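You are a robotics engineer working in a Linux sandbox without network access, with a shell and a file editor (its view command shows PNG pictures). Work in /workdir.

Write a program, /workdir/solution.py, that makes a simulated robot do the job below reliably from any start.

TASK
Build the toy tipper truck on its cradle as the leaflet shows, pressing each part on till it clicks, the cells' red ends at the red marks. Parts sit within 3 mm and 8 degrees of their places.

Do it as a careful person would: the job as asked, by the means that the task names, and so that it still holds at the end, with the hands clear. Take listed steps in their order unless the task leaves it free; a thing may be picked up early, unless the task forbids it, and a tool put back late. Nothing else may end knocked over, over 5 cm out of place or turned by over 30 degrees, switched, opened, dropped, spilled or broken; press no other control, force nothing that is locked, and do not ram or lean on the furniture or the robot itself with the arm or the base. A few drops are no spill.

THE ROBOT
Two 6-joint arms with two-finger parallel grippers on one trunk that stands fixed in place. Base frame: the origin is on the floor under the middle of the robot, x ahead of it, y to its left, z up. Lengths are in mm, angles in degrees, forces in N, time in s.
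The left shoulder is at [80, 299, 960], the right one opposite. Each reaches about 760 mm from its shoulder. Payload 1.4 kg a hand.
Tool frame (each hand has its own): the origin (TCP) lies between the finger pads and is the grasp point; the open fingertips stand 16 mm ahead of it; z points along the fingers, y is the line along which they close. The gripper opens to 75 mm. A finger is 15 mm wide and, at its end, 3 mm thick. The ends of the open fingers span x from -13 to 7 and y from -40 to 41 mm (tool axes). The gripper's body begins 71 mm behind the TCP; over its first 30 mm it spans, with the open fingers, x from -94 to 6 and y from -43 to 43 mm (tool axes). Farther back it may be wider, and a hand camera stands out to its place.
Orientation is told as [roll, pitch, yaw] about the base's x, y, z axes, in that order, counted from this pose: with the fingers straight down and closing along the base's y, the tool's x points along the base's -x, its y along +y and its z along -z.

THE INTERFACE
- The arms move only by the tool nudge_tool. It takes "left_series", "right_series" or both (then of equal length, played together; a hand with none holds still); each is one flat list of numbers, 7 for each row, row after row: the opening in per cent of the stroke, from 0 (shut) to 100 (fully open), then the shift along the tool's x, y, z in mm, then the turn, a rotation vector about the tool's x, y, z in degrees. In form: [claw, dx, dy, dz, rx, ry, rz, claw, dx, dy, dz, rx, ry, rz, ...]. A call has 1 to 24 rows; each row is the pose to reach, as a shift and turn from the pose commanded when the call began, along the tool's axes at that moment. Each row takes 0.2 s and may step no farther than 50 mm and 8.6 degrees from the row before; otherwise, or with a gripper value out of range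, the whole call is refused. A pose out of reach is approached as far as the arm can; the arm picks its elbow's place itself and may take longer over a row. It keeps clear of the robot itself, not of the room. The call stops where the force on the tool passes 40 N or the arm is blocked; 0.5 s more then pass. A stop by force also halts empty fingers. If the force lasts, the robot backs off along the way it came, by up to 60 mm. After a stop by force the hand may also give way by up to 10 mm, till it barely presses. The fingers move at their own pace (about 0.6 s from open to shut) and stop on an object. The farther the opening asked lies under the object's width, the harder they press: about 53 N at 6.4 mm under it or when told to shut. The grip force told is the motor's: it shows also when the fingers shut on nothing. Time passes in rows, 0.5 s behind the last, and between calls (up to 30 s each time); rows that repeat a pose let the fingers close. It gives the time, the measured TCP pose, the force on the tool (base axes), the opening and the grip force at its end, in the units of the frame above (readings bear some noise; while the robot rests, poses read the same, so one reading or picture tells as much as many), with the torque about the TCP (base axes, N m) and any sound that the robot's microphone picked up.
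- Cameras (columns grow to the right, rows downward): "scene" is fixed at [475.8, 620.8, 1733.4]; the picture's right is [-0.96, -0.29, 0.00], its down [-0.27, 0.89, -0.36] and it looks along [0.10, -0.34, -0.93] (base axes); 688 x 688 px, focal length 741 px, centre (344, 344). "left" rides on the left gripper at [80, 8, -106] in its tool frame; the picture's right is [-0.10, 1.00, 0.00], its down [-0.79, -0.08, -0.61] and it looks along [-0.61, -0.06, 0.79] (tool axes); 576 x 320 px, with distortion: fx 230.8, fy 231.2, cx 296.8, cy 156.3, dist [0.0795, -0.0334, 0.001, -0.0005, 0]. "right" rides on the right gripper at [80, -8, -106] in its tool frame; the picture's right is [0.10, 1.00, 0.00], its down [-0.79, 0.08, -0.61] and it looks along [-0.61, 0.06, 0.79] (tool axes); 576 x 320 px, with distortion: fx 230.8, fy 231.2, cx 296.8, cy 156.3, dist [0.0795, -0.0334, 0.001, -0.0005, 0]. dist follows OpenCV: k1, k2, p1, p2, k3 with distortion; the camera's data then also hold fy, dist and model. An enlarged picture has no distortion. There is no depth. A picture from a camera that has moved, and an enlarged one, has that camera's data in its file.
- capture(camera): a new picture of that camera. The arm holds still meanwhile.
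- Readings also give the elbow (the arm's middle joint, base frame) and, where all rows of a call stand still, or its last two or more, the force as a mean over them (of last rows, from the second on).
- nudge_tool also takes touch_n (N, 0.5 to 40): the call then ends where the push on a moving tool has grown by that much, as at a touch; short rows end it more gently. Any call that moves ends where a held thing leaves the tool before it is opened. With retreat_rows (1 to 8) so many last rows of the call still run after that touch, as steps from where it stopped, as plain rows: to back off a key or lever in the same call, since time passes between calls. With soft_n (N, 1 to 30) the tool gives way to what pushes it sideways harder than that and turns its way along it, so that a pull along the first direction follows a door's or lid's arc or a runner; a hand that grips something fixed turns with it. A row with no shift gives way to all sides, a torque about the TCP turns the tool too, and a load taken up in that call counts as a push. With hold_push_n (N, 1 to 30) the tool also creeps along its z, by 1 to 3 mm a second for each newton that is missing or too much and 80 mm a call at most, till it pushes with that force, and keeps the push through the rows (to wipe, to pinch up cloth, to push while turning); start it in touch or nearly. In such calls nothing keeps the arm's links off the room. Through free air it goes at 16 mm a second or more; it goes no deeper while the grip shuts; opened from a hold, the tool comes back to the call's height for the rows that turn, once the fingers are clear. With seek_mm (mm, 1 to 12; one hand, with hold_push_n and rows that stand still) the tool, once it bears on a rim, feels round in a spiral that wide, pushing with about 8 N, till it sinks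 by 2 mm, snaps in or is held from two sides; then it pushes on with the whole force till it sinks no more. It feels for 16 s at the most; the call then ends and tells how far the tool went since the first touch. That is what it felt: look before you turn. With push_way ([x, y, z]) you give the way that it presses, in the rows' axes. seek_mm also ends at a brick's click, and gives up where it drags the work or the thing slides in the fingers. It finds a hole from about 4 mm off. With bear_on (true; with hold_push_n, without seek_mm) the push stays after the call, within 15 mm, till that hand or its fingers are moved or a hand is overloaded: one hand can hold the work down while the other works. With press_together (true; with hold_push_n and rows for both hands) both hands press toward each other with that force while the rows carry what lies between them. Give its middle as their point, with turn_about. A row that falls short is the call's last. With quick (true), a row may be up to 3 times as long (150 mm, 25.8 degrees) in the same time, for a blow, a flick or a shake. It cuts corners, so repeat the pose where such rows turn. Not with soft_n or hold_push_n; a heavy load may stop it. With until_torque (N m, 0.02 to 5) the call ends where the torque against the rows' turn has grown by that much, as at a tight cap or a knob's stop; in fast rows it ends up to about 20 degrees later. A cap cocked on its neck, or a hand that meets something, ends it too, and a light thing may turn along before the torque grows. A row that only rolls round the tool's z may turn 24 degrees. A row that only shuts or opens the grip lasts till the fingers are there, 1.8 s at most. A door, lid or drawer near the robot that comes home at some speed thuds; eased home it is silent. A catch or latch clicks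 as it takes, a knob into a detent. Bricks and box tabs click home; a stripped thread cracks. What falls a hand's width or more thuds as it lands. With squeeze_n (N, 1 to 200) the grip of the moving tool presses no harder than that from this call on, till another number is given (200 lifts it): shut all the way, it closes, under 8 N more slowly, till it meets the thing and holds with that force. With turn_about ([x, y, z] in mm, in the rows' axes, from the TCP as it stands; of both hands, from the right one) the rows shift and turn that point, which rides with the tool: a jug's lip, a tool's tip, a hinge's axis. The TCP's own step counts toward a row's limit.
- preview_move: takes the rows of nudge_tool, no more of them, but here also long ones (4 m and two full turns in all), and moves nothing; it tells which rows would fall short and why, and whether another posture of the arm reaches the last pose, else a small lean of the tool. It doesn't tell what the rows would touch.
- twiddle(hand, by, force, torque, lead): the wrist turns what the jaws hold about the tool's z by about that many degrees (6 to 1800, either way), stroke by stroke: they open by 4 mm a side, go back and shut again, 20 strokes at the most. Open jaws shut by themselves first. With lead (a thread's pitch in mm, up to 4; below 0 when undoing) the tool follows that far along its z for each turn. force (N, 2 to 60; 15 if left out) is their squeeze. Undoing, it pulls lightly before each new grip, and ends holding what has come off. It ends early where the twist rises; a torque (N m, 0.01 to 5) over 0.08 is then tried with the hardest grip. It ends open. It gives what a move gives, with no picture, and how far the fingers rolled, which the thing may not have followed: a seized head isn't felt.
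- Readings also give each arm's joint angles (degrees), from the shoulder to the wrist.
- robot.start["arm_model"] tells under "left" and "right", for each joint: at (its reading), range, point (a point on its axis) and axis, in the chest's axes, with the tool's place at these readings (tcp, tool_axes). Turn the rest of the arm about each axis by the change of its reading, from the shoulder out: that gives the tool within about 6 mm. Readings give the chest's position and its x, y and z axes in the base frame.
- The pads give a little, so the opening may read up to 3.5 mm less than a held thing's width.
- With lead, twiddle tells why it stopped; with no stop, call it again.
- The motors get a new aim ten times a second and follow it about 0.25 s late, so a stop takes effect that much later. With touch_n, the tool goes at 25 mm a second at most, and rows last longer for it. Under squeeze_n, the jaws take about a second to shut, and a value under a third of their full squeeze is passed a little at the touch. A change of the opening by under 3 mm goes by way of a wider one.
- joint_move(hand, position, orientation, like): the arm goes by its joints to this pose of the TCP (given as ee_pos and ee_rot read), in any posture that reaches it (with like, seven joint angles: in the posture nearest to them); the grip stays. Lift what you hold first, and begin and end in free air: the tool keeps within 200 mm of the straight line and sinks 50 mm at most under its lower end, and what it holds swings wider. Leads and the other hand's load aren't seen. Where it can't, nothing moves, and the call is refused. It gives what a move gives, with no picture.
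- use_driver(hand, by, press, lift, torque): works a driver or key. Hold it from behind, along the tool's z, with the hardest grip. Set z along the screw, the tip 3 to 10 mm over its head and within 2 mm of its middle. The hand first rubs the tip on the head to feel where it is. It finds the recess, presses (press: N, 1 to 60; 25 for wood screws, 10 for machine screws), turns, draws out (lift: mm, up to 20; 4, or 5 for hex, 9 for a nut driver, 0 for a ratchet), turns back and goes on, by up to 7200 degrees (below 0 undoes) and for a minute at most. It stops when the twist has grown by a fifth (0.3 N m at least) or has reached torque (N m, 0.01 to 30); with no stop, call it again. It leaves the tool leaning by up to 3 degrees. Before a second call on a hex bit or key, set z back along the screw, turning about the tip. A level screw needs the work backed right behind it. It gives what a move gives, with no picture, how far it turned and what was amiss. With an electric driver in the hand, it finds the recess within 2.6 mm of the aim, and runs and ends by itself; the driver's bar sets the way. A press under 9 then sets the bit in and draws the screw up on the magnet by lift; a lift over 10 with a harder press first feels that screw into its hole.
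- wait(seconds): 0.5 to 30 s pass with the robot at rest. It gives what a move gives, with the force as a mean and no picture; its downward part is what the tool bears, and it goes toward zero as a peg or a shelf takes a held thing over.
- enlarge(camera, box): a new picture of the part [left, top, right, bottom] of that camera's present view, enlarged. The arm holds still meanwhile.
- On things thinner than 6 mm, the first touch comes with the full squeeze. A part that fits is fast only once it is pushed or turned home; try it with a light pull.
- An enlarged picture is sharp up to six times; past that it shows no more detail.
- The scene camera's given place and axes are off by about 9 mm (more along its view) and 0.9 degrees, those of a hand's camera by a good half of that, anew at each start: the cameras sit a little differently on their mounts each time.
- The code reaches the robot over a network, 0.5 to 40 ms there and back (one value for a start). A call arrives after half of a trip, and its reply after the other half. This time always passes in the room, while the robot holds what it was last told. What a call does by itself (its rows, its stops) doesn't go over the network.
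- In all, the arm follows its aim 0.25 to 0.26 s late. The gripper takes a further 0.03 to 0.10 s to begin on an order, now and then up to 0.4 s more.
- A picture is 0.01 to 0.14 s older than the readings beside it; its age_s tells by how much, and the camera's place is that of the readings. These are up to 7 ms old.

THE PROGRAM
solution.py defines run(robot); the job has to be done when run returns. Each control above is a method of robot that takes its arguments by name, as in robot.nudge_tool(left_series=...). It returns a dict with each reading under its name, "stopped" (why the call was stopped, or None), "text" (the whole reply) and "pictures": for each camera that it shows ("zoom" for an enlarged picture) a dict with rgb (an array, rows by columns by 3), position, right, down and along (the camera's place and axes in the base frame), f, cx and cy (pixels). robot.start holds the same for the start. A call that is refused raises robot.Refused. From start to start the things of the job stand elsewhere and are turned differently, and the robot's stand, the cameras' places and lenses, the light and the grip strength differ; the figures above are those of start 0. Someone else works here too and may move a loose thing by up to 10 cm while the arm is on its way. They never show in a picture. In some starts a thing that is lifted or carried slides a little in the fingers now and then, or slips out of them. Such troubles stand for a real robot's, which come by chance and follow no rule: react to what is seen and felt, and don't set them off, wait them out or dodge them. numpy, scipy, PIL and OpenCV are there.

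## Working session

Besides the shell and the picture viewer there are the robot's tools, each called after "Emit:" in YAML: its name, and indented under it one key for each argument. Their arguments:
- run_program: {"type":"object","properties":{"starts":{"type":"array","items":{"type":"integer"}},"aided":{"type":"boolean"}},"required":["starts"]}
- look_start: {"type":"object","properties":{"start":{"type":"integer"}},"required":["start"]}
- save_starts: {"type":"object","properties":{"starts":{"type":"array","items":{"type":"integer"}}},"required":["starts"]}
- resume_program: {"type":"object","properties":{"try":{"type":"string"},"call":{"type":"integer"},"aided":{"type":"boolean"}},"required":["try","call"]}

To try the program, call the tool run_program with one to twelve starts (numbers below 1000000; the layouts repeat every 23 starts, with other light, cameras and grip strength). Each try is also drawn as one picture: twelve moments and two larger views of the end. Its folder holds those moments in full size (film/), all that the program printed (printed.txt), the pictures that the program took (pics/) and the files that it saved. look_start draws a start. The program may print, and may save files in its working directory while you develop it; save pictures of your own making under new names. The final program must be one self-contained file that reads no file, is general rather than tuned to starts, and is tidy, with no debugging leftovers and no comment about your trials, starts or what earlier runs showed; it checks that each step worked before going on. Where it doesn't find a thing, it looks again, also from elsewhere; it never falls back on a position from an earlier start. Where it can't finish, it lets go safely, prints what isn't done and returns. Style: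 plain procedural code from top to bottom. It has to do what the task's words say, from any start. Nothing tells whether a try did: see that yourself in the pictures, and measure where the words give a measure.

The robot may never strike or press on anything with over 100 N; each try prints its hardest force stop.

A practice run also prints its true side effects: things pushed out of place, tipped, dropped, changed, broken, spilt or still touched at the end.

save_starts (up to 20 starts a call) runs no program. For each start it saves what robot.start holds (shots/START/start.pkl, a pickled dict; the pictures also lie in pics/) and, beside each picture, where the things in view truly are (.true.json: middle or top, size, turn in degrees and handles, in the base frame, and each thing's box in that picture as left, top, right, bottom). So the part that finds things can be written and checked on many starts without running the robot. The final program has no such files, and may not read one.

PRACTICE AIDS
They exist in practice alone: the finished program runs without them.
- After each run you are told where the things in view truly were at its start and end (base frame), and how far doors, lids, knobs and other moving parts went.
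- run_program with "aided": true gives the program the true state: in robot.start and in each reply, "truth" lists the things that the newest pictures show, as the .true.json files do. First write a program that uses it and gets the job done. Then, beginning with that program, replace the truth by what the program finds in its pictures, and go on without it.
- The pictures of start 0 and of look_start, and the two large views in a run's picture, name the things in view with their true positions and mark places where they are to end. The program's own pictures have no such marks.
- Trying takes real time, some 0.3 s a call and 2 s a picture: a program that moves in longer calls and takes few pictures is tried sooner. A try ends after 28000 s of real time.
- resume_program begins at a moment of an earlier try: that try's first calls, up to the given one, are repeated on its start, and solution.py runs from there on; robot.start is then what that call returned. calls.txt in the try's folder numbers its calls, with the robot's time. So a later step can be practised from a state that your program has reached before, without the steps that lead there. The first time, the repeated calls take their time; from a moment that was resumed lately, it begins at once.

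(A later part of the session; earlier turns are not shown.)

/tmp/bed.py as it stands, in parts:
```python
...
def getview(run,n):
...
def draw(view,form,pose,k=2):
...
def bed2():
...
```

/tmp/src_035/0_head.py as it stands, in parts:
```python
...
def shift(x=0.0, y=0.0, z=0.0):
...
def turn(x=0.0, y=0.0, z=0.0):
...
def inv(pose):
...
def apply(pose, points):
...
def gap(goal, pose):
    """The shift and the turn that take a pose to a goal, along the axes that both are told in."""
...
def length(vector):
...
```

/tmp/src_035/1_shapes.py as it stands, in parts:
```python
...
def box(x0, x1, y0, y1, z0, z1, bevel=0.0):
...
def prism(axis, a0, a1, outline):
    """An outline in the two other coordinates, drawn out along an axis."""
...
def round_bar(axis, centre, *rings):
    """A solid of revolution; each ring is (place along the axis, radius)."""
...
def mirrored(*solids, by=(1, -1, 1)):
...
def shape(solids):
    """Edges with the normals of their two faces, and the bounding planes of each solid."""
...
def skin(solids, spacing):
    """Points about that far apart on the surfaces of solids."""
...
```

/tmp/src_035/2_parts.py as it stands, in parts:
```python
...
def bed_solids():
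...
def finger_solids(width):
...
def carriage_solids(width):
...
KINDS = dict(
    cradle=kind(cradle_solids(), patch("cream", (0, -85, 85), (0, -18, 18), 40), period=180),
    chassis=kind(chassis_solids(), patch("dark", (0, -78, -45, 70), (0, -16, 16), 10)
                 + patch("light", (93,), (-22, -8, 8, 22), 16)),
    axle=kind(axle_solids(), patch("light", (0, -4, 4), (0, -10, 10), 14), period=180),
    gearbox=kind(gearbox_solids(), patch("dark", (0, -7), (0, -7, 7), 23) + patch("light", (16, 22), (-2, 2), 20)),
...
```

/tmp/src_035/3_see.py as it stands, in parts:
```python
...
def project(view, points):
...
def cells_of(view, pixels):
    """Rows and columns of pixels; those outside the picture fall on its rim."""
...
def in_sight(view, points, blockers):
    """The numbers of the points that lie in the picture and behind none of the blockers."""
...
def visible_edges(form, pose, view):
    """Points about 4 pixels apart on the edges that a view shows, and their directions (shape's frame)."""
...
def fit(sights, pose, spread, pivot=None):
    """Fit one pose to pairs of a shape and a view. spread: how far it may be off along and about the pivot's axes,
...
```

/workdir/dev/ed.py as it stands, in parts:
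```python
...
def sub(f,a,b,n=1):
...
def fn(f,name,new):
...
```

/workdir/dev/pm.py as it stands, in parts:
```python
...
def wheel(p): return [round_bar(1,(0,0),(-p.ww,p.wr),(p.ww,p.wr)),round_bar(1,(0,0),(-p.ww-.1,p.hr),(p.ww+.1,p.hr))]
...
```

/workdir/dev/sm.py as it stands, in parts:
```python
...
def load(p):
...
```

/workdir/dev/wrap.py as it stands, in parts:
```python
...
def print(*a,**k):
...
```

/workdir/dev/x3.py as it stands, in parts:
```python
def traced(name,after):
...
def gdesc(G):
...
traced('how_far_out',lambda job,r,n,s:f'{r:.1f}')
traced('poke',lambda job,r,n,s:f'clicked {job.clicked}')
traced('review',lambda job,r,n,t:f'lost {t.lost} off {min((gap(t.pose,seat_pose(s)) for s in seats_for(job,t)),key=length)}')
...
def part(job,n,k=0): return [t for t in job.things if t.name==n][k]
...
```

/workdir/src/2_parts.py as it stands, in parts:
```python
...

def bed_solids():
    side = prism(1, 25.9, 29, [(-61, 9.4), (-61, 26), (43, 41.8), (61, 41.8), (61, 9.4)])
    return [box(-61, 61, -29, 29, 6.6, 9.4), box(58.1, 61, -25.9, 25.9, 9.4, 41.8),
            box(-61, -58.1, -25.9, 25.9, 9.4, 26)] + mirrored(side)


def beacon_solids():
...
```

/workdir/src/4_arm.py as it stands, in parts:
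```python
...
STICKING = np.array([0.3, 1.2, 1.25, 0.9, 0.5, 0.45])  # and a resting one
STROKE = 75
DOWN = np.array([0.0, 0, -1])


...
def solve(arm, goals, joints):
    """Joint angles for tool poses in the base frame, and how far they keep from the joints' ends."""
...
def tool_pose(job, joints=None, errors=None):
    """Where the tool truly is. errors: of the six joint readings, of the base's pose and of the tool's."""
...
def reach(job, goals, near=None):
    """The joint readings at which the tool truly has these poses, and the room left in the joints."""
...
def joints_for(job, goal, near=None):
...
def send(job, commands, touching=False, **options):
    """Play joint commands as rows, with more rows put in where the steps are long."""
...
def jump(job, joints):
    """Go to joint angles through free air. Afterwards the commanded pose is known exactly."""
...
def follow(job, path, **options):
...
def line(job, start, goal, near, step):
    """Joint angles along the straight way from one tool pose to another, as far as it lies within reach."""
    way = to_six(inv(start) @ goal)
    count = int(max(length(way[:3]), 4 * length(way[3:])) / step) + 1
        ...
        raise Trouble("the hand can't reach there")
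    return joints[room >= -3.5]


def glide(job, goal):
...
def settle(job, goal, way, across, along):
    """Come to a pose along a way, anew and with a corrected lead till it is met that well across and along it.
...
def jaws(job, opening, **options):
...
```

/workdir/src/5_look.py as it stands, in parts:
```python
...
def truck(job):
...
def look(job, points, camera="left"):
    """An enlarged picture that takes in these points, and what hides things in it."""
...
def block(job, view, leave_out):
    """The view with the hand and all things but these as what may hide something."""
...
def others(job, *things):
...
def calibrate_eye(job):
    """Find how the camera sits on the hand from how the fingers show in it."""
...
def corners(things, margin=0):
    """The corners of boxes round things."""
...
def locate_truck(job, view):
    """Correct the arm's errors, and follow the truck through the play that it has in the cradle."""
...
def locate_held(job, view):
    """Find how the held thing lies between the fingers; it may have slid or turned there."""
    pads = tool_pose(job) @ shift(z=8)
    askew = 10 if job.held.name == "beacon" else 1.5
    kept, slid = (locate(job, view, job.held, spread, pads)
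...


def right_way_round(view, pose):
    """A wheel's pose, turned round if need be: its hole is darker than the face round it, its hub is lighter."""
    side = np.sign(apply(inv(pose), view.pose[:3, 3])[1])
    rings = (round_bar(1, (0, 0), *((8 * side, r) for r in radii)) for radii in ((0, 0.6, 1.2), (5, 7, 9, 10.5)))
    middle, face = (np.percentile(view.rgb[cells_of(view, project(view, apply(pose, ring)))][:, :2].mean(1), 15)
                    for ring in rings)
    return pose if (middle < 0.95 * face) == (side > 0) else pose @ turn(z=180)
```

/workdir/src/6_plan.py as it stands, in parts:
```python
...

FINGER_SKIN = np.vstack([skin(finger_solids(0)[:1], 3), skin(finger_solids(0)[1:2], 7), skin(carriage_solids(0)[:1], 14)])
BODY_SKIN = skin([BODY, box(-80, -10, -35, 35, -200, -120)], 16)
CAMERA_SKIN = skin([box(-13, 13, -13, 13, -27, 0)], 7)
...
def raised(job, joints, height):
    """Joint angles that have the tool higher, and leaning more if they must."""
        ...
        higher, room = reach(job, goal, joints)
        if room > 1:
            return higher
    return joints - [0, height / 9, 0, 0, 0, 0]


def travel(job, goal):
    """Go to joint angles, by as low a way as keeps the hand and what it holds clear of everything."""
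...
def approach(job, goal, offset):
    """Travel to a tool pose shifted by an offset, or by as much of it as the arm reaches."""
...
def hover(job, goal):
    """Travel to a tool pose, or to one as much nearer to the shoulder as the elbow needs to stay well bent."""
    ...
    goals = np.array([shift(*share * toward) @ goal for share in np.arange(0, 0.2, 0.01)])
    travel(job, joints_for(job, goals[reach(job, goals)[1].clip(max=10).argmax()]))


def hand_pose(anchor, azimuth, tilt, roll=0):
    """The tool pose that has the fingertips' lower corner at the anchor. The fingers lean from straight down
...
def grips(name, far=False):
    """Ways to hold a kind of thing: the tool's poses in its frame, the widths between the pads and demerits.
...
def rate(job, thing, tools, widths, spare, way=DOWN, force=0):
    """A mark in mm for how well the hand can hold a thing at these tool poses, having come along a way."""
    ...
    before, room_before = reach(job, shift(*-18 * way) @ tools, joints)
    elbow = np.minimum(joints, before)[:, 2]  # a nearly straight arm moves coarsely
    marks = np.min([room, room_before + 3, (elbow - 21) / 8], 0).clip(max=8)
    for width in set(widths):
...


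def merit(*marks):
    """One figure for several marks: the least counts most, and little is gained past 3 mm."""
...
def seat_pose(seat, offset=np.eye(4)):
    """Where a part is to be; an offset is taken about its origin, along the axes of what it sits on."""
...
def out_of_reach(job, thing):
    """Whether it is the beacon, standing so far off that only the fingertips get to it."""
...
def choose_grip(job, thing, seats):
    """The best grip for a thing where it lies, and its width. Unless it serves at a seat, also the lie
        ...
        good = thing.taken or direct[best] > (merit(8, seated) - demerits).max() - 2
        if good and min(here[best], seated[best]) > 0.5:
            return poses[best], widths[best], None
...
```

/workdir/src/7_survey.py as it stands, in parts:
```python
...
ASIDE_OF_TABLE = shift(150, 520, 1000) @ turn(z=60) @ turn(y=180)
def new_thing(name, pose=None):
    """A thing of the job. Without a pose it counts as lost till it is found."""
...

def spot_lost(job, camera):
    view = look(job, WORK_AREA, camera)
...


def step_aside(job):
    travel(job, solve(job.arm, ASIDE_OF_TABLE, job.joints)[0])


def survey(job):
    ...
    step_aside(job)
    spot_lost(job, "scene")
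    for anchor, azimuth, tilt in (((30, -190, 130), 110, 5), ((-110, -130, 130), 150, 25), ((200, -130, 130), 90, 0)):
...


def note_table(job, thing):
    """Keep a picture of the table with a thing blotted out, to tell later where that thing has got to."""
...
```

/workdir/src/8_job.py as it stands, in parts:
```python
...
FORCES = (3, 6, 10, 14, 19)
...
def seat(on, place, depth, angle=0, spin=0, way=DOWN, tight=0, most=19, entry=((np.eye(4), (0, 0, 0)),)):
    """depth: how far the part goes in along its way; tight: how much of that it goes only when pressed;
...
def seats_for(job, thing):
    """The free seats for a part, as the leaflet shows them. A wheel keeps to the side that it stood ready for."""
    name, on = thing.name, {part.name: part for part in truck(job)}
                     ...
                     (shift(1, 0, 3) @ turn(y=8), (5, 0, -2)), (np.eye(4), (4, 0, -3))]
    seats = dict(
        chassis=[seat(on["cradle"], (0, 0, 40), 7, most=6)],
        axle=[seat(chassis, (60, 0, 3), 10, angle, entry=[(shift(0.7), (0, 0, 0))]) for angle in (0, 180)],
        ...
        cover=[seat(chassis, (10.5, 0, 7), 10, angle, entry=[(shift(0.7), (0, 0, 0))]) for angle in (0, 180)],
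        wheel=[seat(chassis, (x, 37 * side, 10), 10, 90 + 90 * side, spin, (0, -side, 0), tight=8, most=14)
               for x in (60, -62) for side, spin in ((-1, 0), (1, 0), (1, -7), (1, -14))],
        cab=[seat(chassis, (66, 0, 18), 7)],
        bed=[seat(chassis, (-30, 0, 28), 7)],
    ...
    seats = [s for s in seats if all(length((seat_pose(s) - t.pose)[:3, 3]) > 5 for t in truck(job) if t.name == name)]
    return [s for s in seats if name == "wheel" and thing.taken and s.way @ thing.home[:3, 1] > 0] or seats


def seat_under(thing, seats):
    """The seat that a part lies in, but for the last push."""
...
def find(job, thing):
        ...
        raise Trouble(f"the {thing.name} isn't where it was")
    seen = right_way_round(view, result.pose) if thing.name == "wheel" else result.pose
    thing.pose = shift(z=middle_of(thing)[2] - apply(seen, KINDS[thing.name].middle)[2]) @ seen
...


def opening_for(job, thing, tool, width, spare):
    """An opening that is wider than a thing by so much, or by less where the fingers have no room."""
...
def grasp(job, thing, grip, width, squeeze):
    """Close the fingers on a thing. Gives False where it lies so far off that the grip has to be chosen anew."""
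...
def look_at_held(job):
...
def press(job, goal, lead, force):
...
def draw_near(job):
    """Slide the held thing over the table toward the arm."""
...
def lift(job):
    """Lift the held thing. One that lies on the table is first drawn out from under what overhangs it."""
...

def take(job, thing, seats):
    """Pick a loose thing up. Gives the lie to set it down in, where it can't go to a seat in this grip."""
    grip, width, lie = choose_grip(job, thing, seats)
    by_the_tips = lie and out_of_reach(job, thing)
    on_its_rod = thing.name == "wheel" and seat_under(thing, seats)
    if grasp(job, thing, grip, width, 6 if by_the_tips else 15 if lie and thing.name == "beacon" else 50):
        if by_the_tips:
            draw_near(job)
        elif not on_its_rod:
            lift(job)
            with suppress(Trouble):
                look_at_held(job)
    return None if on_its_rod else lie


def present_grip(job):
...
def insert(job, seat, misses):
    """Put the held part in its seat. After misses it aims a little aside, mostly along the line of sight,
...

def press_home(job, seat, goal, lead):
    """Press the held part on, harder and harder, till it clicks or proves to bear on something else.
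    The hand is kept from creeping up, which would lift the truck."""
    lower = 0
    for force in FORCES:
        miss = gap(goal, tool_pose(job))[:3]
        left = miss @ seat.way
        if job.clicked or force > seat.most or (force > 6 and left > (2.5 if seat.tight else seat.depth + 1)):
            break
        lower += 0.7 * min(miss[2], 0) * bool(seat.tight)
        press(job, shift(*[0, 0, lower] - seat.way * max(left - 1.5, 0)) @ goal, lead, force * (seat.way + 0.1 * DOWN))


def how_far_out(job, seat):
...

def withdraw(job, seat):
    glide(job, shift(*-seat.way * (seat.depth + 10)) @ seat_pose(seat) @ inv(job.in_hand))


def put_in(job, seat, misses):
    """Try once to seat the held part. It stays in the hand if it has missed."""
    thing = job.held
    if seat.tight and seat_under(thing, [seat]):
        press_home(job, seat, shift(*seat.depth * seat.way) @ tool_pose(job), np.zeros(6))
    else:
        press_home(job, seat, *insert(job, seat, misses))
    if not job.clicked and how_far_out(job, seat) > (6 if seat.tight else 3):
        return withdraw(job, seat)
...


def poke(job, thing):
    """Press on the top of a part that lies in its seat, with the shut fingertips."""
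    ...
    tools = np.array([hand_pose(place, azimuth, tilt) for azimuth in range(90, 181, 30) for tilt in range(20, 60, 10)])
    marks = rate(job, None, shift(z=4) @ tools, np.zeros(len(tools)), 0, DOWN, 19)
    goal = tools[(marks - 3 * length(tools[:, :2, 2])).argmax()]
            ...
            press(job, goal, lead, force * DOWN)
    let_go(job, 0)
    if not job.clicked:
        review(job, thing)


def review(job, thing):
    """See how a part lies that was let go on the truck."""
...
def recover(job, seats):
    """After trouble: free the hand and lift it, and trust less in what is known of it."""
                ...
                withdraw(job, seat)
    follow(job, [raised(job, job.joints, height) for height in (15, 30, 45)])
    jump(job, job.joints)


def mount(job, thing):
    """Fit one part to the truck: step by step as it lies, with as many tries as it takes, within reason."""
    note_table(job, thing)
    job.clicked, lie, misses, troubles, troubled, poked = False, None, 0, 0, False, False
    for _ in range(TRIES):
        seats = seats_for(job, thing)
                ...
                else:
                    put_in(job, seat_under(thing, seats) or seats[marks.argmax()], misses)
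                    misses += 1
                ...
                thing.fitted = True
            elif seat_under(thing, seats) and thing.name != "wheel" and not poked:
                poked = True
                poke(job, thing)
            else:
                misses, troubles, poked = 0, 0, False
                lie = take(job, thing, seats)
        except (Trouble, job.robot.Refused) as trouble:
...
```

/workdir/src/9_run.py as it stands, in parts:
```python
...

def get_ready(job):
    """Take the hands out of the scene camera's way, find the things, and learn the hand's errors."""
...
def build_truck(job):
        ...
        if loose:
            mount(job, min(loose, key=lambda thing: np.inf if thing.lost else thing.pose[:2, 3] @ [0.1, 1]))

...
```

View /workdir/v/a.png

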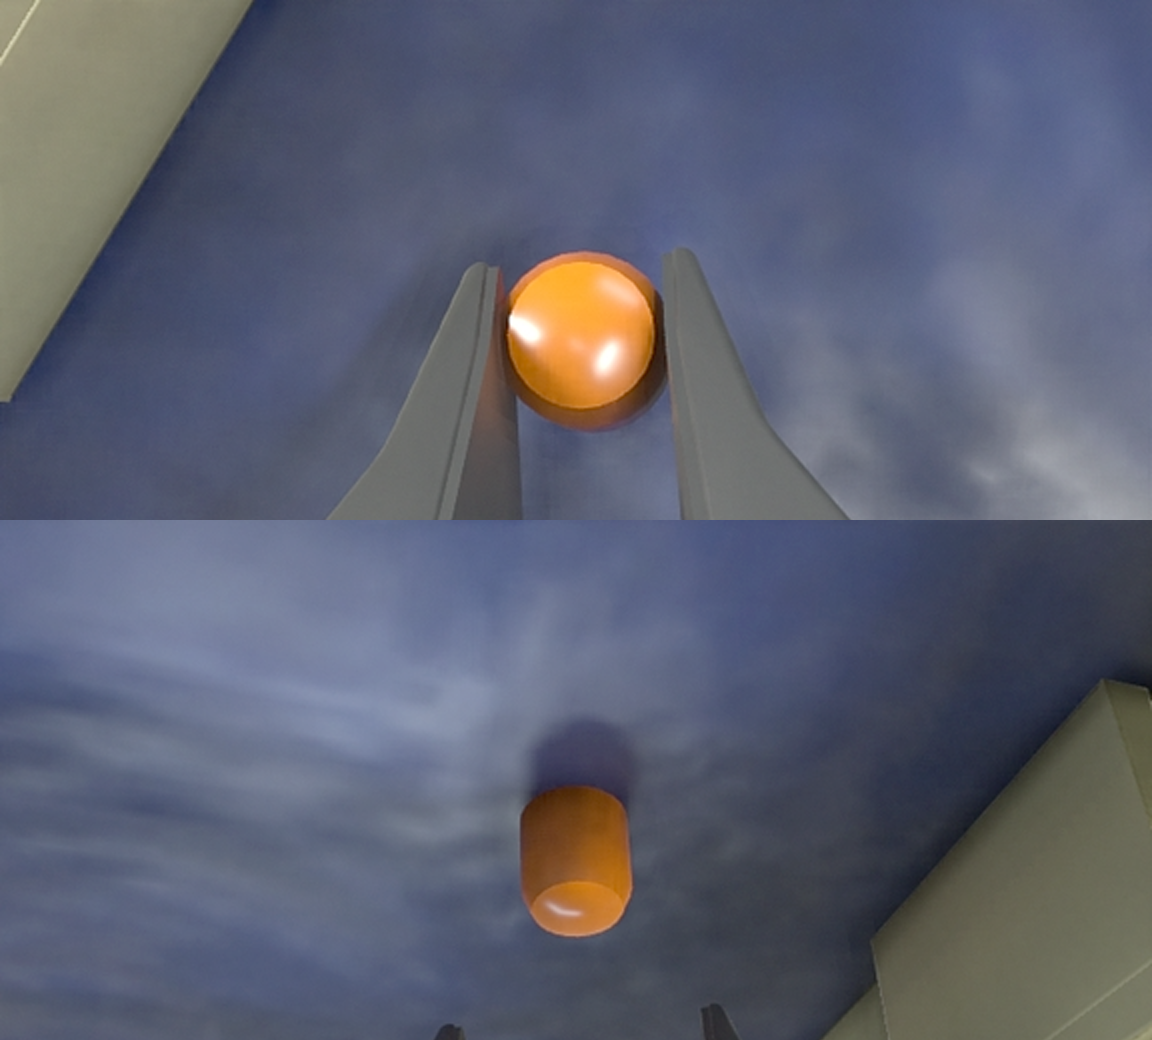

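```bash
cd /workdir; cat > /tmp/bed3.py <<'E'
__name__='x'
exec(open('/tmp/bed.py').read())
F0=shape(bed2())
F=shape(bed2()+[round_bar(2,(-52,0),(0,4.3),(6.8,4.3))]+mirrored(round_bar(2,(7,19),(0,4.3),(6.8,4.3)),box(54,56,15,23,0,6.8)))
v=getview('035_start71',514)
r=fit([(F0,v)],shift(-233,25,3),(3,3,3,2,2,2));a=draw(v,F,r.pose,3)[150:560,100:1500]
v=getview('035_start71',623)
v2=getview('035_start71',624)
best=None
for n in (623,624,625):
  v=getview('035_start71',n)
  for h in (-162,18):
    P=shift(110,-116,61)@turn(z=h)@turn(y=-90)@shift(0,0,-21)
    r=fit([(F0,v)],P,(10,10,10,4,4,4),P@shift(0,0,21));print(n,h,r.share,r.count)
    if best is None or r.share*r.count>best[0].share*best[0].count: best=r,v
r,v=best;b=draw(v,F,r.pose,2);c=(project(v,apply(r.pose,[[55,0,20]]))[0]*2).astype(int)
b=b[max(c[1]-300,0):c[1]+300]
o=np.zeros((410+len(b),1400,3),np.uint8);o[:410]=a;o[410:,:b.shape[1]]=b
cv2.imwrite('/workdir/v/a.png',o)
E
python3 /tmp/bed3.py
```

```text
623 -162 0.0 0
623 18 0.0 0
624 -162 0.4474715672846046 473
624 18 0.21192529547154157 472
625 -162 0.0 0
625 18 0.0 0
```

View /workdir/v/a.png

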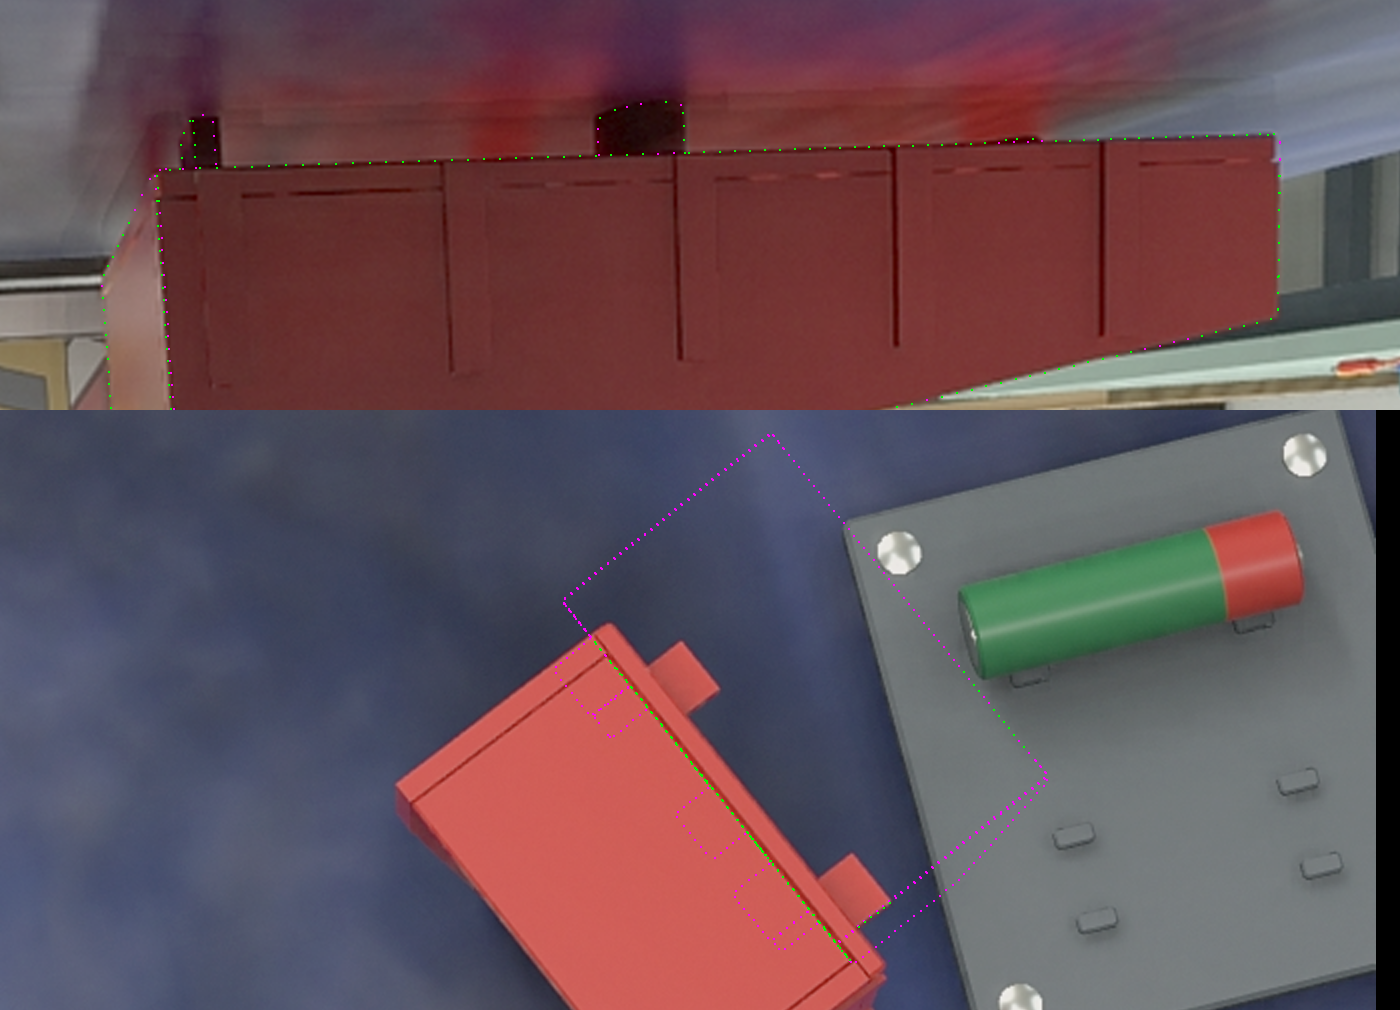

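```bash
cd /workdir; for r in 035_start8 035_start10 035_start6; do echo $r; awk '/choose_grip.*wheel/{c++} c>=4' runs/$r/log.txt | grep -e "choose_grip" -e "locate share" -e "offer" -e "wheel:" -e "CK" | awk '/CK wheel4/{exit} {print}' | cut -c1-150 | sed 's/ d \[.*//' | tr '\n' ';' | sed 's/ locate share//g' | cut -c1-2400; echo; done
```

```text
035_start8
 choose_grip[409] wheel at [188.   17.6  27.5] h -180 up [-0. -0.  1.]: N [ 0. -3. -5.] az -90 tilt 24 lie None ;  o160 0.60 n 204;  o161 0.59 n 219;  o162 0.57 n 255;  o163 0.57 n 254;  o166 0.58 n 176;  o167 0.59 n 178;  o170 0.57 n 160;  o171 0.58 n 160;  o174 0.61 n 169;  o175 0.62 n 167;  o178 0.55 n 171;  o179 0.56 n 172; offer[442] 22 calls aside [0. 0. 0.] miss [-0.4  0.2 -0.6  0.1  0.  -0. ] q [ 21.5  60.5  52.7  39.5  85.  -21. ] 79s;== CK wheel3 call 449 clock 848.2 real 1636; choose_grip[454] wheel at [269.4  19.2  27.5] h 0 up [0. 0. 1.]: N [-0. -4. -5.] az 90 tilt 28 lie (0, 0) 8s;  o182 0.46 n 258; choose_grip[459] wheel at [270.5  17.3  27.5] h -180 up [ 0. -0.  1.]: N [ 0. -8. -5.] az -90 tilt 44 lie None ;  o183 0.61 n 233;  o184 0.63 n 207;  o185 0.62 n 251;  o186 0.65 n 250;  o189 0.62 n 125;  o190 0.63 n 125;  o193 0.53 n 84;  o194 0.55 n 57;  o197 0.61 n 89;  o198 0.71 n 64;  o201 0.00 n 0;  o202 0.00 n 0;  o203 0.00 n 0;wheel: the wheel doesn't show in the fingers;  o206 0.75 n 67;  o207 0.75 n 67;  o210 0.00 n 12;  o211 0.27 n 29;  o214 0.00 n 0;  o215 0.00 n 0;  o216 0.00 n 0;wheel: the wheel doesn't show in the fingers;  o219 0.00 n 0;  o220 0.00 n 0;  o221 0.00 n 0;wheel: the wheel doesn't show in the fingers;  o222 0.22 n 213;  o223 0.63 n 241; choose_grip[530] wheel at [272.   16.1  27.5] h 180 up [ 0. -0.  1.]: N [ 0. -8. -5.] az -90 tilt 44 lie None ;  o224 0.65 n 244;  o225 0.60 n 209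;  o226 0.64 n 250;  o227 0.65 n 250;  o230 0.61 n 121;  o231 0.62 n 122;  o234 0.54 n 96;  o235 0.61 n 73;  o238 0.65 n 101;  o239 0.68 n 78; offer[558] 17 calls aside [0. 0. 0.] miss [ 0.6 -0.3 -0.5 -0.2 -0.2  0.1] q [  5.2  67.2  46.   27.1  62.7 -27.1] 70s;  o242 0.61 n 63;  o243 0.72 n 41;  o245 0.62 n 80;  o246 0.71 n 54;  o249 0.52 n 103;  o250 0.57 n 82;  o253 0.68 n 107;  o254 0.77 n 84;  o257 0.22 n 10;  o258 0.28 n 16;  o259 0.33 n 19; offer[580] 17 calls aside [-0.2  0.   1.2] miss [ 0.1 -0.5  0.7 -0.9 -0.2 -0.2] q [  4.4  62.8  57.5  15.   60.3 -24.1] 91s;

035_start10
 choose_grip[419] wheel at [268.4  19.7  27.5] h 2 up [0. 0. 1.]: N [-0. -4. -5.] az 90 tilt 28 lie (0, 0) ;  o165 0.47 n 242; choose_grip[424] wheel at [271.   19.6  27.5] h -180 up [ 0. -0.  1.]: N [ 0.  -5.5 -5. ] az -90 tilt 40 lie None ;  o166 0.62 n 210;  o167 0.64 n 218;  o168 0.63 n 257;  o169 0.64 n 258;  o172 0.57 n 147;  o173 0.58 n 148;  o176 0.47 n 107;  o177 0.48 n 107;  o180 0.52 n 118;  o181 0.52 n 118; offer[449] 14 calls aside [0. 0. 0.] miss [-0.7  0.4  0.9 -0.1  0.   0.2] q [  8.4  70.   39.9  33.   71.8 -34.4] 52s;  o184 0.45 n 80;  o185 0.50 n 75;  o187 0.58 n 119;  o188 0.57 n 119;  o191 0.53 n 126;  o192 0.54 n 127;  o195 0.57 n 125;  o196 0.58 n 119; offer[465] 11 calls aside [-0.1  0.   1.2] miss [-0.9 -0.9  0.1 -0.2 -0.1  0.2] q [  8.5  69.7  40.4  32.4  72.8 -32.8] 53s;  o199 0.52 n 84;  o200 0.51 n 79;  o202 0.52 n 102;  o203 0.52 n 104;  o206 0.53 n 122;  o207 0.55 n 117;  o210 0.48 n 109;  o211 0.51 n 103; offer[481] 11 calls aside [ 0.   0.  -1.2] miss [ 0.5  0.4  1.2  0.1 -0.  -0.2] q [  8.4  70.   40.3  32.4  73.1 -32.5] 54s;

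035_start6
 choose_grip[441] wheel at [187.7  20.1  27.5] h -180 up [ 0. -0.  1.]: N [ 0. -3. -5.] az -90 tilt 24 lie None ;  o222 0.58 n 190;  o223 0.59 n 213;  o224 0.58 n 250;  o225 0.59 n 250;wheel: the truck doesn't show as it should;  o229 0.57 n 179;  o230 0.57 n 179;  o233 0.57 n 152;  o234 0.57 n 152; offer[467] 9 calls aside [0. 0. 0.] miss [-0.8 -0.9 -0.3 -0.  -0.   0.3] q [ 22.4  64.5  47.8  41.9  90.5 -27. ] 35s;== CK wheel3 call 474 clock 878.6 real 1813; choose_grip[479] wheel at [270.3  19.5  27.5] h 1 up [0. 0. 1.]: N [-0. -4. -5.] az 90 tilt 28 lie (0, 0) ;  o237 0.45 n 241; choose_grip[484] wheel at [273.3  22.   27.5] h 179 up [-0. -0.  1.]: N [ 0. -8. -5.] az -90 tilt 48 lie None ;  o238 0.59 n 218;  o239 0.61 n 194;  o240 0.64 n 214;  o241 0.65 n 214;  o244 0.61 n 60;  o245 0.63 n 61;  o248 0.03 n 40;  o249 0.06 n 33;  o250 0.10 n 30;wheel: the wheel doesn't show in the fingers;  o253 0.00 n 0;  o254 0.00 n 0;  o255 0.00 n 0;wheel: the wheel doesn't show in the fingers;  o258 0.00 n 0;  o259 0.00 n 0;  o260 0.00 n 0;wheel: the wheel doesn't show in the fingers;  o261 0.65 n 213;  o262 0.65 n 213; choose_grip[534] wheel at [188.2 -33.3  27.5] h -180 up [-0.  0.  1.]: N [ 0.  -5.5 -5. ] az -90 tilt 48 lie None ;  o263 0.62 n 222;  o264 0.65 n 183;  o265 0.66 n 213;  o266 0.66 n 225;  o269 0.22 n 68;  o270 0.22 n 68;  o271 0.24 n 67;  o274 0.00 n 0;  o275 0.00 n 0;  o276 0.00 n 0;wheel: the wheel doesn't show in the fingers;  o279 0.66 n 66;  o280 0.69 n 66;  o283 0.00 n 0;  o284 0.00 n 0;  o285 0.00 n 0;wheel: the wheel doesn't show in the fingers;  o288 0.39 n 21;  o289 0.42 n 21;  o292 0.00 n 0;  o293 0.00 n 0;  o294 0.00 n 0;wheel: the wheel doesn't show in the fingers;  o295 0.62 n 214;  o296 0.66 n 219; choose_grip[594] wheel at [188.2 -33.3  27.5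] h -180 up [-0.  0.  1.]: N [ 0.  -5.5 -5. ] az -90 tilt 48 lie None ;  o297 0.58 n 217;  o298 0.54 n 180;  o299 0.65 n 213;  o300 0.65 n 225;  o303 0.36 n 21;  o304 0.40 n 26;  o307 0.15 n 17;  o308 0.25 n 24;  o311 0.48 n 60;  o312 0.58 n 47; offer[617] 12 calls aside [0. 0. 0.] miss [ 0.6  0.   0.5  1.6 -0.1 -0.2] q [  6.   69.5  44.7  27.3  66.6 -33.8] 65s;  o315 0.53 n 44;  o316 0.65 n 38;  o318 0.38 n 17;  o319 0.54 n 32;  o322 0.50 n 50;  o323 0.49 n 44;  o326 0.52 n 51;  o327 0.56 n 57; offer[628] 6 calls aside [-0.5  0.   1.1] miss [-0.3 -0.7 -0.5 -0.3 -0.6 -0.1] q [  5.7  66.9  50.5  22.2  6
```

```bash
cd /workdir; cat > /tmp/fr2.py <<'E'
exec(open('/workdir/dev/sm.py').read())
import glob
for f in sorted(glob.glob('/workdir/runs/03[3-7]*/ck_ready.pkl')):
    d=f.split('/')[-2];fs=[g for g in ('ck_wheel3','ck_wheel2','ck_cover1','ck_ready') if glob.glob(f'/workdir/runs/{d}/{g}.pkl')]
    job=load(d+'/'+fs[0]+'.pkl');ch=new_thing('chassis',shift(0,0,40));out=''
    for back,tilt,spin in ((-5.5,40,-7),(-5.5,40,-11),(-8,44,-11),(-8,48,-7)):
        s=seat(ch,(-62,37,10),10,180,spin,(0,-1,0),tight=8,most=14)
        T=seat_pose(s)@turn(z=-90)@hand_pose((-back,0,-5),0,tilt)
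        q,room=reach(job,shift(0,15,0)@T);out+=f' e{q[2]:3.0f}/{q[2]+job.errors[2]:3.0f}'
    print(d,fs[0],out,'j1',apply(job.base,job.arm.points[0]),'err',job.errors[:9])
E
python3 /tmp/fr2.py
```

```text
033_start1 ck_cover1  e 47/ 46 e 54/ 53 e 61/ 60 e 63/ 62 j1 [ 308.7 -488.9  157.3] err [ -1.3   0.6  -0.9   2.3  -1.5  -1.4 -21.7  20.5  15.1]
033_start26 ck_cover1  e 44/ 45 e 51/ 52 e 58/ 58 e 60/ 60 j1 [ 292.5 -485.9  155.3] err [-0.8  0.5  0.4  0.3 -1.6  1.4 -8.8 11.2 22.9]
033_start28 ck_ready  e 43/ 44 e 50/ 51 e 57/ 58 e 59/ 60 j1 [ 288.6 -481.1  188.4] err [-0.4  0.6  1.1 -0.4  0.3  1.5  1.6 12.5 -7.9]
033_start9 ck_wheel3  e 46/ 45 e 53/ 52 e 59/ 59 e 61/ 61 j1 [ 303.7 -469.9  195. ] err [  0.3   1.7  -0.6   0.7  -1.   -4.1  -7.6   4.5 -13.7]
034_start1 ck_wheel3  e 48/ 47 e 54/ 53 e 61/ 60 e 63/ 62 j1 [ 308.7 -488.9  157.3] err [ -0.8   1.1  -0.9   2.3  -1.6  -1.4 -24.4  17.9  16.6]
034_start25 ck_ready  e 42/ 43 e 50/ 50 e 57/ 57 e 59/ 59 j1 [ 283.4 -467.1  170.5] err [ 0.6  0.6  0.2 -0.2  1.7  1.  13.7 -0.6  6.9]
034_start49 ck_cover1  e 45/ 46 e 52/ 52 e 59/ 59 e 61/ 61 j1 [ 300.5 -467.1  180.5] err [-0.4  0.6  0.3 -0.2 -1.3  1.2 -6.4 -0.5 -2.1]
034_start51 ck_wheel3  e 46/ 46 e 52/ 52 e 59/ 59 e 61/ 61 j1 [ 280.7 -473.1  166.9] err [ 0.3  0.9  0.2  0.7  0.1  2.2 10.2  5.5 11.8]
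035_start10 ck_wheel3  e 41/ 41 e 49/ 49 e 56/ 56 e 58/ 58 j1 [ 292.4 -466.2  184.8] err [ 0.4  1.   0.  -0.6 -1.4  0.4  4.4 -5.1 -7.4]
035_start11 ck_wheel3  e 49/ 48 e 55/ 54 e 62/ 61 e 63/ 62 j1 [ 300.2 -483.6  171.3] err [-0.4  1.5 -1.   2.  -1.7 -4.  -9.5 16.6  0.4]
035_start2 ck_wheel3  e 42/ 41 e 49/ 49 e 56/ 56 e 58/ 58 j1 [ 269.2 -481.2  183. ] err [ 0.2  1.1 -0.2 -0.3  1.6  1.1 17.7  5.2 -6.1]
035_start6 ck_wheel3  e 22/ 18 e 34/ 30 e 46/ 42 e 49/ 45 j1 [ 277.4 -486.9  165.3] err [ 0.1  4.  -3.7 -2.8  0.6  0.1 26.6 -2.4 26.7]
035_start7 ck_wheel3  e 45/ 45 e 52/ 52 e 59/ 59 e 61/ 61 j1 [ 285.  -457.4  183.2] err [ 0.5  0.8 -0.2  0.2  2.1 -0.2 13.  -9.3 -4. ]
035_start71 ck_cover1  e 43/ 43 e 50/ 50 e 57/ 57 e 59/ 59 j1 [ 299.4 -469.3  174.9] err [-0.2  0.5  0.2 -0.3  1.8  1.2 -4.9 -0.5  0.7]
035_start8 ck_wheel3  e 50/ 50 e 56/ 56 e 62/ 62 e 64/ 64 j1 [ 289.7 -462.2  199.3] err [  1.4   1.1   0.2   1.8   1.1  -2.7   3.9   3.1 -20.7]
036_start4 ck_ready  e 20/ 18 e 20/ 18 e 30/ 28 e 34/ 32 j1 [ 293.9 -448.   162.4] err [ -1.1   2.4  -1.7  -5.   -0.1  -1.8  30.3 -37.6  22.9]
```

```bash
cd /workdir; cat dev/ed.py; cat > /tmp/e.py <<'E'
import sys
sys.path.insert(0,'/workdir/dev'); from ed import *
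fn('2_parts.py','bed_solids','''def bed_solids():
    side = prism(1, 25.9, 29, [(-60.8, 6.6), (-60.8, 26), (43, 41.8), (60.8, 41.8), (60.8, 6.6)])
    sockets = [round_bar(2, place, (0, 4.3), (6.8, 4.3)) for place in ((-52, 0), (7, -19), (7, 19))]
    return [box(-58.1, 58.1, -25.9, 25.9, 6.8, 9.4), box(58.1, 61, -28.8, 28.8, 6.6, 41.8),
            box(-61, -58.1, -28.8, 28.8, 6.6, 26)] + mirrored(side, box(52, 55, 14, 22, 0, 6.8)) + sockets
''')
sub('4_arm.py','STROKE = 75\n','STROKE = 75\nBENT = 32  # with the elbow straighter than this, the arm moves coarsely and its readings mislead\n')
sub('4_arm.py','''as far as it lies within reach."""''','''as far as it lies within easy reach."""''')
sub('4_arm.py','''    return joints[room >= -3.5]
''','''    return joints[(room >= -3.5) & (joints[:, 2] >= min(joints[-1, 2] - 2, BENT))]
''')
sub('6_plan.py','''FINGER_SKIN = np.vstack([skin(finger_solids(0)[:1], 3), skin(finger_solids(0)[1:2], 7), skin(carriage_solids(0)[:1], 14)])
''','''TIP, ROOT = finger_solids(0)[:2]
FINGER_SKIN = np.vstack([skin([TIP, np.maximum(ROOT, [6, -99, -99])], 3), skin([ROOT], 7),
                         skin(carriage_solids(0)[:1], 14)])
''')
sub('6_plan.py','''        if room > 1:
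            return higher''','''        if room > 1 and higher[2] > min(joints[2] - 2, BENT + 6):
            return higher''')
sub('6_plan.py','''    elbow = np.minimum(joints, before)[:, 2]  # a nearly straight arm moves coarsely
    marks = np.min([room, room_before + 3, (elbow - 21) / 8], 0).clip(max=8)''','''    elbow = np.minimum(joints, before)[:, 2] + min(job.errors[2], 0)
    marks = np.min([room, room_before + 3, 0.5 + (elbow - BENT) / 10], 0).clip(max=8)''')
sub('6_plan.py','''    travel(job, joints_for(job, goals[reach(job, goals)[1].clip(max=10).argmax()]))''','''    travel(job, joints_for(job, goals[reach(job, goals)[1].clip(max=20).argmax()]))''')
sub('6_plan.py','''        if good and min(here[best], seated[best]) > 0.5:''','''        if good and here[best] > 0.5 and seated[best] > min(0.5, seated.max() - 1):''')
fn('5_look.py','right_way_round','''def right_way_round(view, pose):
    """A wheel's pose, turned round if need be: its hole is darker than the face round it, its hub is lighter.
    One that hangs level at the height of the rods sits on a rod, with its hole inward."""
    if abs(pose[2, 3] - 50) < 8 and abs(pose[2, 1]) < 0.3:
        return pose if pose[1, 1] * pose[1, 3] < 0 else pose @ turn(z=180)
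    side = np.sign(apply(inv(pose), view.pose[:3, 3])[1])
    if not len(in_sight(view, apply(pose, [(0, 8 * side, 0)]), view.blockers)):
        return pose
    rings = (round_bar(1, (0, 0), *((8 * side, r) for r in radii)) for radii in ((0, 0.6, 1.2), (5, 7, 9, 10.5)))
    middle, face = (np.percentile(view.rgb[cells_of(view, project(view, apply(pose, ring)))][:, :2].mean(1), 15)
                    for ring in rings)
    return pose if (middle < 0.95 * face) == (side > 0) else pose @ turn(z=180)
''')
sub('5_look.py','''    """Find how the held thing lies between the fingers; it may have slid or turned there."""
    pads = tool_pose(job) @ shift(z=8)
''','''    """Find how the held thing lies between the fingers, unless the truck hides it. It may have slid or turned."""
    if len(visible_edges(KINDS[job.held.name].form, job.held.pose, block(job, view, [job.held]))[0]) < 35:
        return
    pads = tool_pose(job) @ shift(z=8)
''')
sub('8_job.py','''        wheel=[seat(chassis, (x, 37 * side, 10), 10, 90 + 90 * side, spin, (0, -side, 0), tight=8, most=14)
               for x in (60, -62) for side, spin in ((-1, 0), (1, 0), (1, -7), (1, -14))],
''','''        wheel=[seat(chassis, (x, -37, 10), 10, way=(0, 1, 0), tight=8, most=14) for x in (60, -62)]
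        + [seat(chassis, (x, 37, 10), 10, 180, spin, (0, -1, 0), tight=8, most=10, entry=a_little_low)
           for x in (-62, 60) for spin in (0, -7, -11, -14)],
''')
sub('8_job.py','''    seats = dict(
''','''    a_little_low = [(shift(z=-1.5), (0, 0, 0))]  # the hand rises as it sets off toward the shoulder
    seats = dict(
''')
sub('8_job.py','''    return [s for s in seats if name == "wheel" and thing.taken and s.way @ thing.home[:3, 1] > 0] or seats
''','''    if name != "wheel":
        return seats
    seats = [s for s in seats if s.place == next(other.place for other in seats if other.way @ s.way > 0)]
    return [s for s in seats if thing.taken and s.way @ thing.home[:3, 1] > 0] or seats
''')
sub('8_job.py','''    """The free seats for a part, as the leaflet shows them. A wheel keeps to the side that it stood ready for."""''',
'''    """The free seats for a part, as the leaflet shows them. A wheel keeps to the side that it stood ready for,
    and the seats of a side are filled in such an order that no wheel hides the hardest one."""''')
sub('9_run.py','thing.pose[:2, 3] @ [0.1, 1]','thing.pose[:2, 3] @ [1, 0.7]')
sub('dev/../../dev/f1.py'.replace('dev/../../','../'),'thing.pose[:2, 3] @ [0.1, 1]','thing.pose[:2, 3] @ [1, 0.7]')
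fn('8_job.py','take','''def take(job, thing, seats):
    """Pick a loose thing up. Gives the lie to set it down in, where it can't go to a seat in this grip."""
    grip, width, lie = choose_grip(job, thing, seats)
    by_the_tips = lie and out_of_reach(job, thing)
    rod = thing.name == "wheel" and seat_under(thing, seats)
    if grasp(job, thing, grip, width, 6 if by_the_tips else 15 if lie and thing.name == "beacon" else 50):
        if by_the_tips:
            return draw_near(job)
        if rod:
            withdraw(job, rod)
        lift(job)
        with suppress(Trouble):
            look_at_held(job)
    return lie
''')
fn('8_job.py','press_home','''def press_home(job, seat, goal, lead):
    """Press the held part on, harder and harder, till it clicks or proves to bear on something else.
    A wheel is pressed only as long as the hand keeps in line with the rod, lest it lift or drag the truck."""
    lower = 0
    for force in FORCES:
        miss = gap(goal, tool_pose(job))[:3]
        left, astray = miss @ seat.way, length(np.cross(miss, seat.way))
        amiss = left > 2.5 or astray > 3.5 if seat.tight else left > seat.depth + 1
        if job.clicked or force > seat.most or (force > 6 and amiss):
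            break
        lower += 0.7 * min(miss[2], 0) * bool(seat.tight)
        press(job, shift(*[0, 0, lower] - seat.way * max(left - 1.5, 0)) @ goal, lead, force * (seat.way + 0.1 * DOWN))
''')
fn('8_job.py','withdraw','''def withdraw(job, seat):
    """Draw the held part straight back till it is clear of a seat."""
    out = (seat_pose(seat) - tool_pose(job) @ job.in_hand)[:3, 3] @ seat.way
    glide(job, shift(*-seat.way * (seat.depth + 8 - out)) @ tool_pose(job))
''')
sub('8_job.py','''    if seat.tight and seat_under(thing, [seat]):
        press_home(job, seat, shift(*seat.depth * seat.way) @ tool_pose(job), np.zeros(6))
    else:
        press_home(job, seat, *insert(job, seat, misses))
''','''    press_home(job, seat, *insert(job, seat, misses))
''')
sub('8_job.py','''def review(job, thing):''','''def squeeze_on(job, wheel, seat):
    """Press a wheel that sits on its rod home between the fingers, against the block that carries the rod."""
    carrier = min((part for part in truck(job) if part.name in ("axle", "gearbox")),
                  key=lambda part: length((part.pose - wheel.pose)[:3, 3]))
    poses, widths, demerits = grips(carrier.name)
    span = (carrier.pose - wheel.pose)[:3, 3] @ seat.way + KINDS["wheel"].high[1] + widths[0] / 2
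    poses = inv(carrier.pose) @ shift(*-seat.way * (span - widths[0]) / 2) @ carrier.pose @ poses
    marks = rate(job, None, carrier.pose @ poses, np.full(len(poses), span), 9)
    pose = poses[(merit(marks) - demerits).argmax()]
    jaws(job, min(span + 9, STROKE))
    approach(job, carrier.pose @ pose, -40 * DOWN)
    for height in (22, 0):
        locate_truck(job, look(job, corners(truck(job))))
        settle(job, shift(z=height) @ carrier.pose @ pose, DOWN, 1.5, 2)
    opening = job.opening
    jaws(job, 0, squeeze_n=25)
    jaws(job, opening)
    rise(job)


def review(job, thing):''')
fn('8_job.py','let_go','''def rise(job):
    follow(job, [raised(job, job.joints, height) for height in (10, 20, 30, 40)])


def let_go(job, spare):
    """Ease off, open the fingers by up to so much, and lift the hand away."""
    opening = opening_for(job, job.held, tool_pose(job), job.width, spare)
    send(job, [job.joints])
    job.held = None
    jaws(job, opening)
    rise(job)
''')
sub('8_job.py','''    let_go(job, 0)
    if not job.clicked:
        review(job, thing)
''','''    let_go(job, 0)
''')
sub('8_job.py','''    follow(job, [raised(job, job.joints, height) for height in (15, 30, 45)])
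    jump(job, job.joints)
''','''    rise(job)
    jump(job, job.joints)


def persist(job, step, *arguments):
    """Do a step that needs only a free hand, anew after trouble."""
    for _ in range(3):
        try:
            return step(job, *arguments)
        except (Trouble, job.robot.Refused) as trouble:
            print(trouble)
            with suppress(Trouble):
                recover(job, [])
    return step(job, *arguments)
''')
sub('8_job.py','''    note_table(job, thing)
    job.clicked, lie, misses, troubles, troubled, poked = False, None, 0, 0, False, False
''','''    job.clicked, lie, misses, troubles, troubled, pokes = False, None, 0, 0, False, 0
    persist(job, note_table, thing)
''')
sub('8_job.py','''                    put_in(job, seat_under(thing, seats) or seats[marks.argmax()], misses)''','''                    put_in(job, seats[marks.argmax()], misses)''')
sub('8_job.py','''            elif seat_under(thing, seats) and thing.name != "wheel" and not poked:
                poked = True
                poke(job, thing)
            else:
                misses, troubles, poked = 0, 0, False
''','''            elif seat_under(thing, seats) and pokes < 2:
                pokes += 1
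                (squeeze_on if thing.name == "wheel" else poke)(job, thing, seat_under(thing, seats))
                if not job.clicked:
                    review(job, thing)
            else:
                misses, troubles, pokes = 0, 0, 0
''')
sub('8_job.py','def poke(job, thing):','def poke(job, thing, seat):')
sub('8_job.py','''    marks = rate(job, None, shift(z=4) @ tools, np.zeros(len(tools)), 0, DOWN, 19)''','''    marks = rate(job, None, shift(z=4) @ tools, np.zeros(len(tools)), 0, DOWN, seat.most)''')
fn('9_run.py','get_ready','''def clear_the_view(job):
    job.robot.joint_move(hand="right", position=[260, -250, 1020], orientation=[0, 0, 0],
                         like=job.robot.start["right_joint angles"])
    jump(job, solve(job.arm, ASIDE_OF_TABLE, job.joints)[0])


def find_eye(job):
    for tilt in (40, 30, 50):
        hover(job, hand_pose((20, -10, 150), 90, tilt))
        if calibrate_eye(job):
            return


def get_ready(job):
    """Take the hands out of the scene camera's way, find the things, and learn the hand's errors."""
    for step in (clear_the_view, find_cradle, spot_lost, find_eye, find_hand):
        persist(job, step)
    if any(thing.lost for thing in job.things):
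        persist(job, survey)
    job.things += [new_thing("holder", shift(*thing.pose[:2, 3])) for thing in others(job) if KINDS[thing.name].rest]
''')
sub('7_survey.py','def spot_lost(job, camera):','def spot_lost(job, camera="scene"):')
sub('7_survey.py','spot_lost(job, "scene")','spot_lost(job)')
sub('9_run.py','''        step_aside(job)


def run''','''        persist(job, step_aside)


def run''')
sub('../dev/x3.py',"traced('poke',lambda job,r,n,s:f'clicked {job.clicked}')","traced('poke',lambda job,r,n,s,t:f'clicked {job.clicked}')\ntraced('squeeze_on',lambda job,r,n,s,t:f'{n} calls clicked {job.clicked} {gdesc(tool_pose(job))} q {job.joints}')")
E
python3 /tmp/e.py; cat /tmp/t1.py
```

```text
import re
def sub(f,a,b,n=1):
    f='/workdir/src/'+f;s=open(f).read();assert a in s,(f,a);open(f,'w').write(s.replace(a,b) if n==0 else s.replace(a,b,n))
def fn(f,name,new):
    f='/workdir/src/'+f;s=open(f).read();i=s.index('def '+name+'(');j=re.search(r'\n\n\n|\n*\Z',s[i:]).start()+i
    open(f,'w').write(s[:i]+new.strip('\n')+s[j:])
exec(open('/workdir/dev/sm.py').read())
order=['ready','chassis1','axle1','gearbox1','cell1','cell2','cover1','wheel1','wheel2','wheel3','wheel4','cab1','bed1']
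for ck,name in zip(order,PARTS):
    job=load(f'031_start5/ck_{ck}.pkl')
    t=min([t for t in job.things if t.name==name and not t.fitted],key=lambda t:t.pose[:2,3]@[.1,1])
    seats=seats_for(job,t);t0=time.time()
    g,w,lie=choose_grip(job,t,seats)
    print(name,len(seats),gdesc(g),w,lie,f'{time.time()-t0:.1f}s')
```

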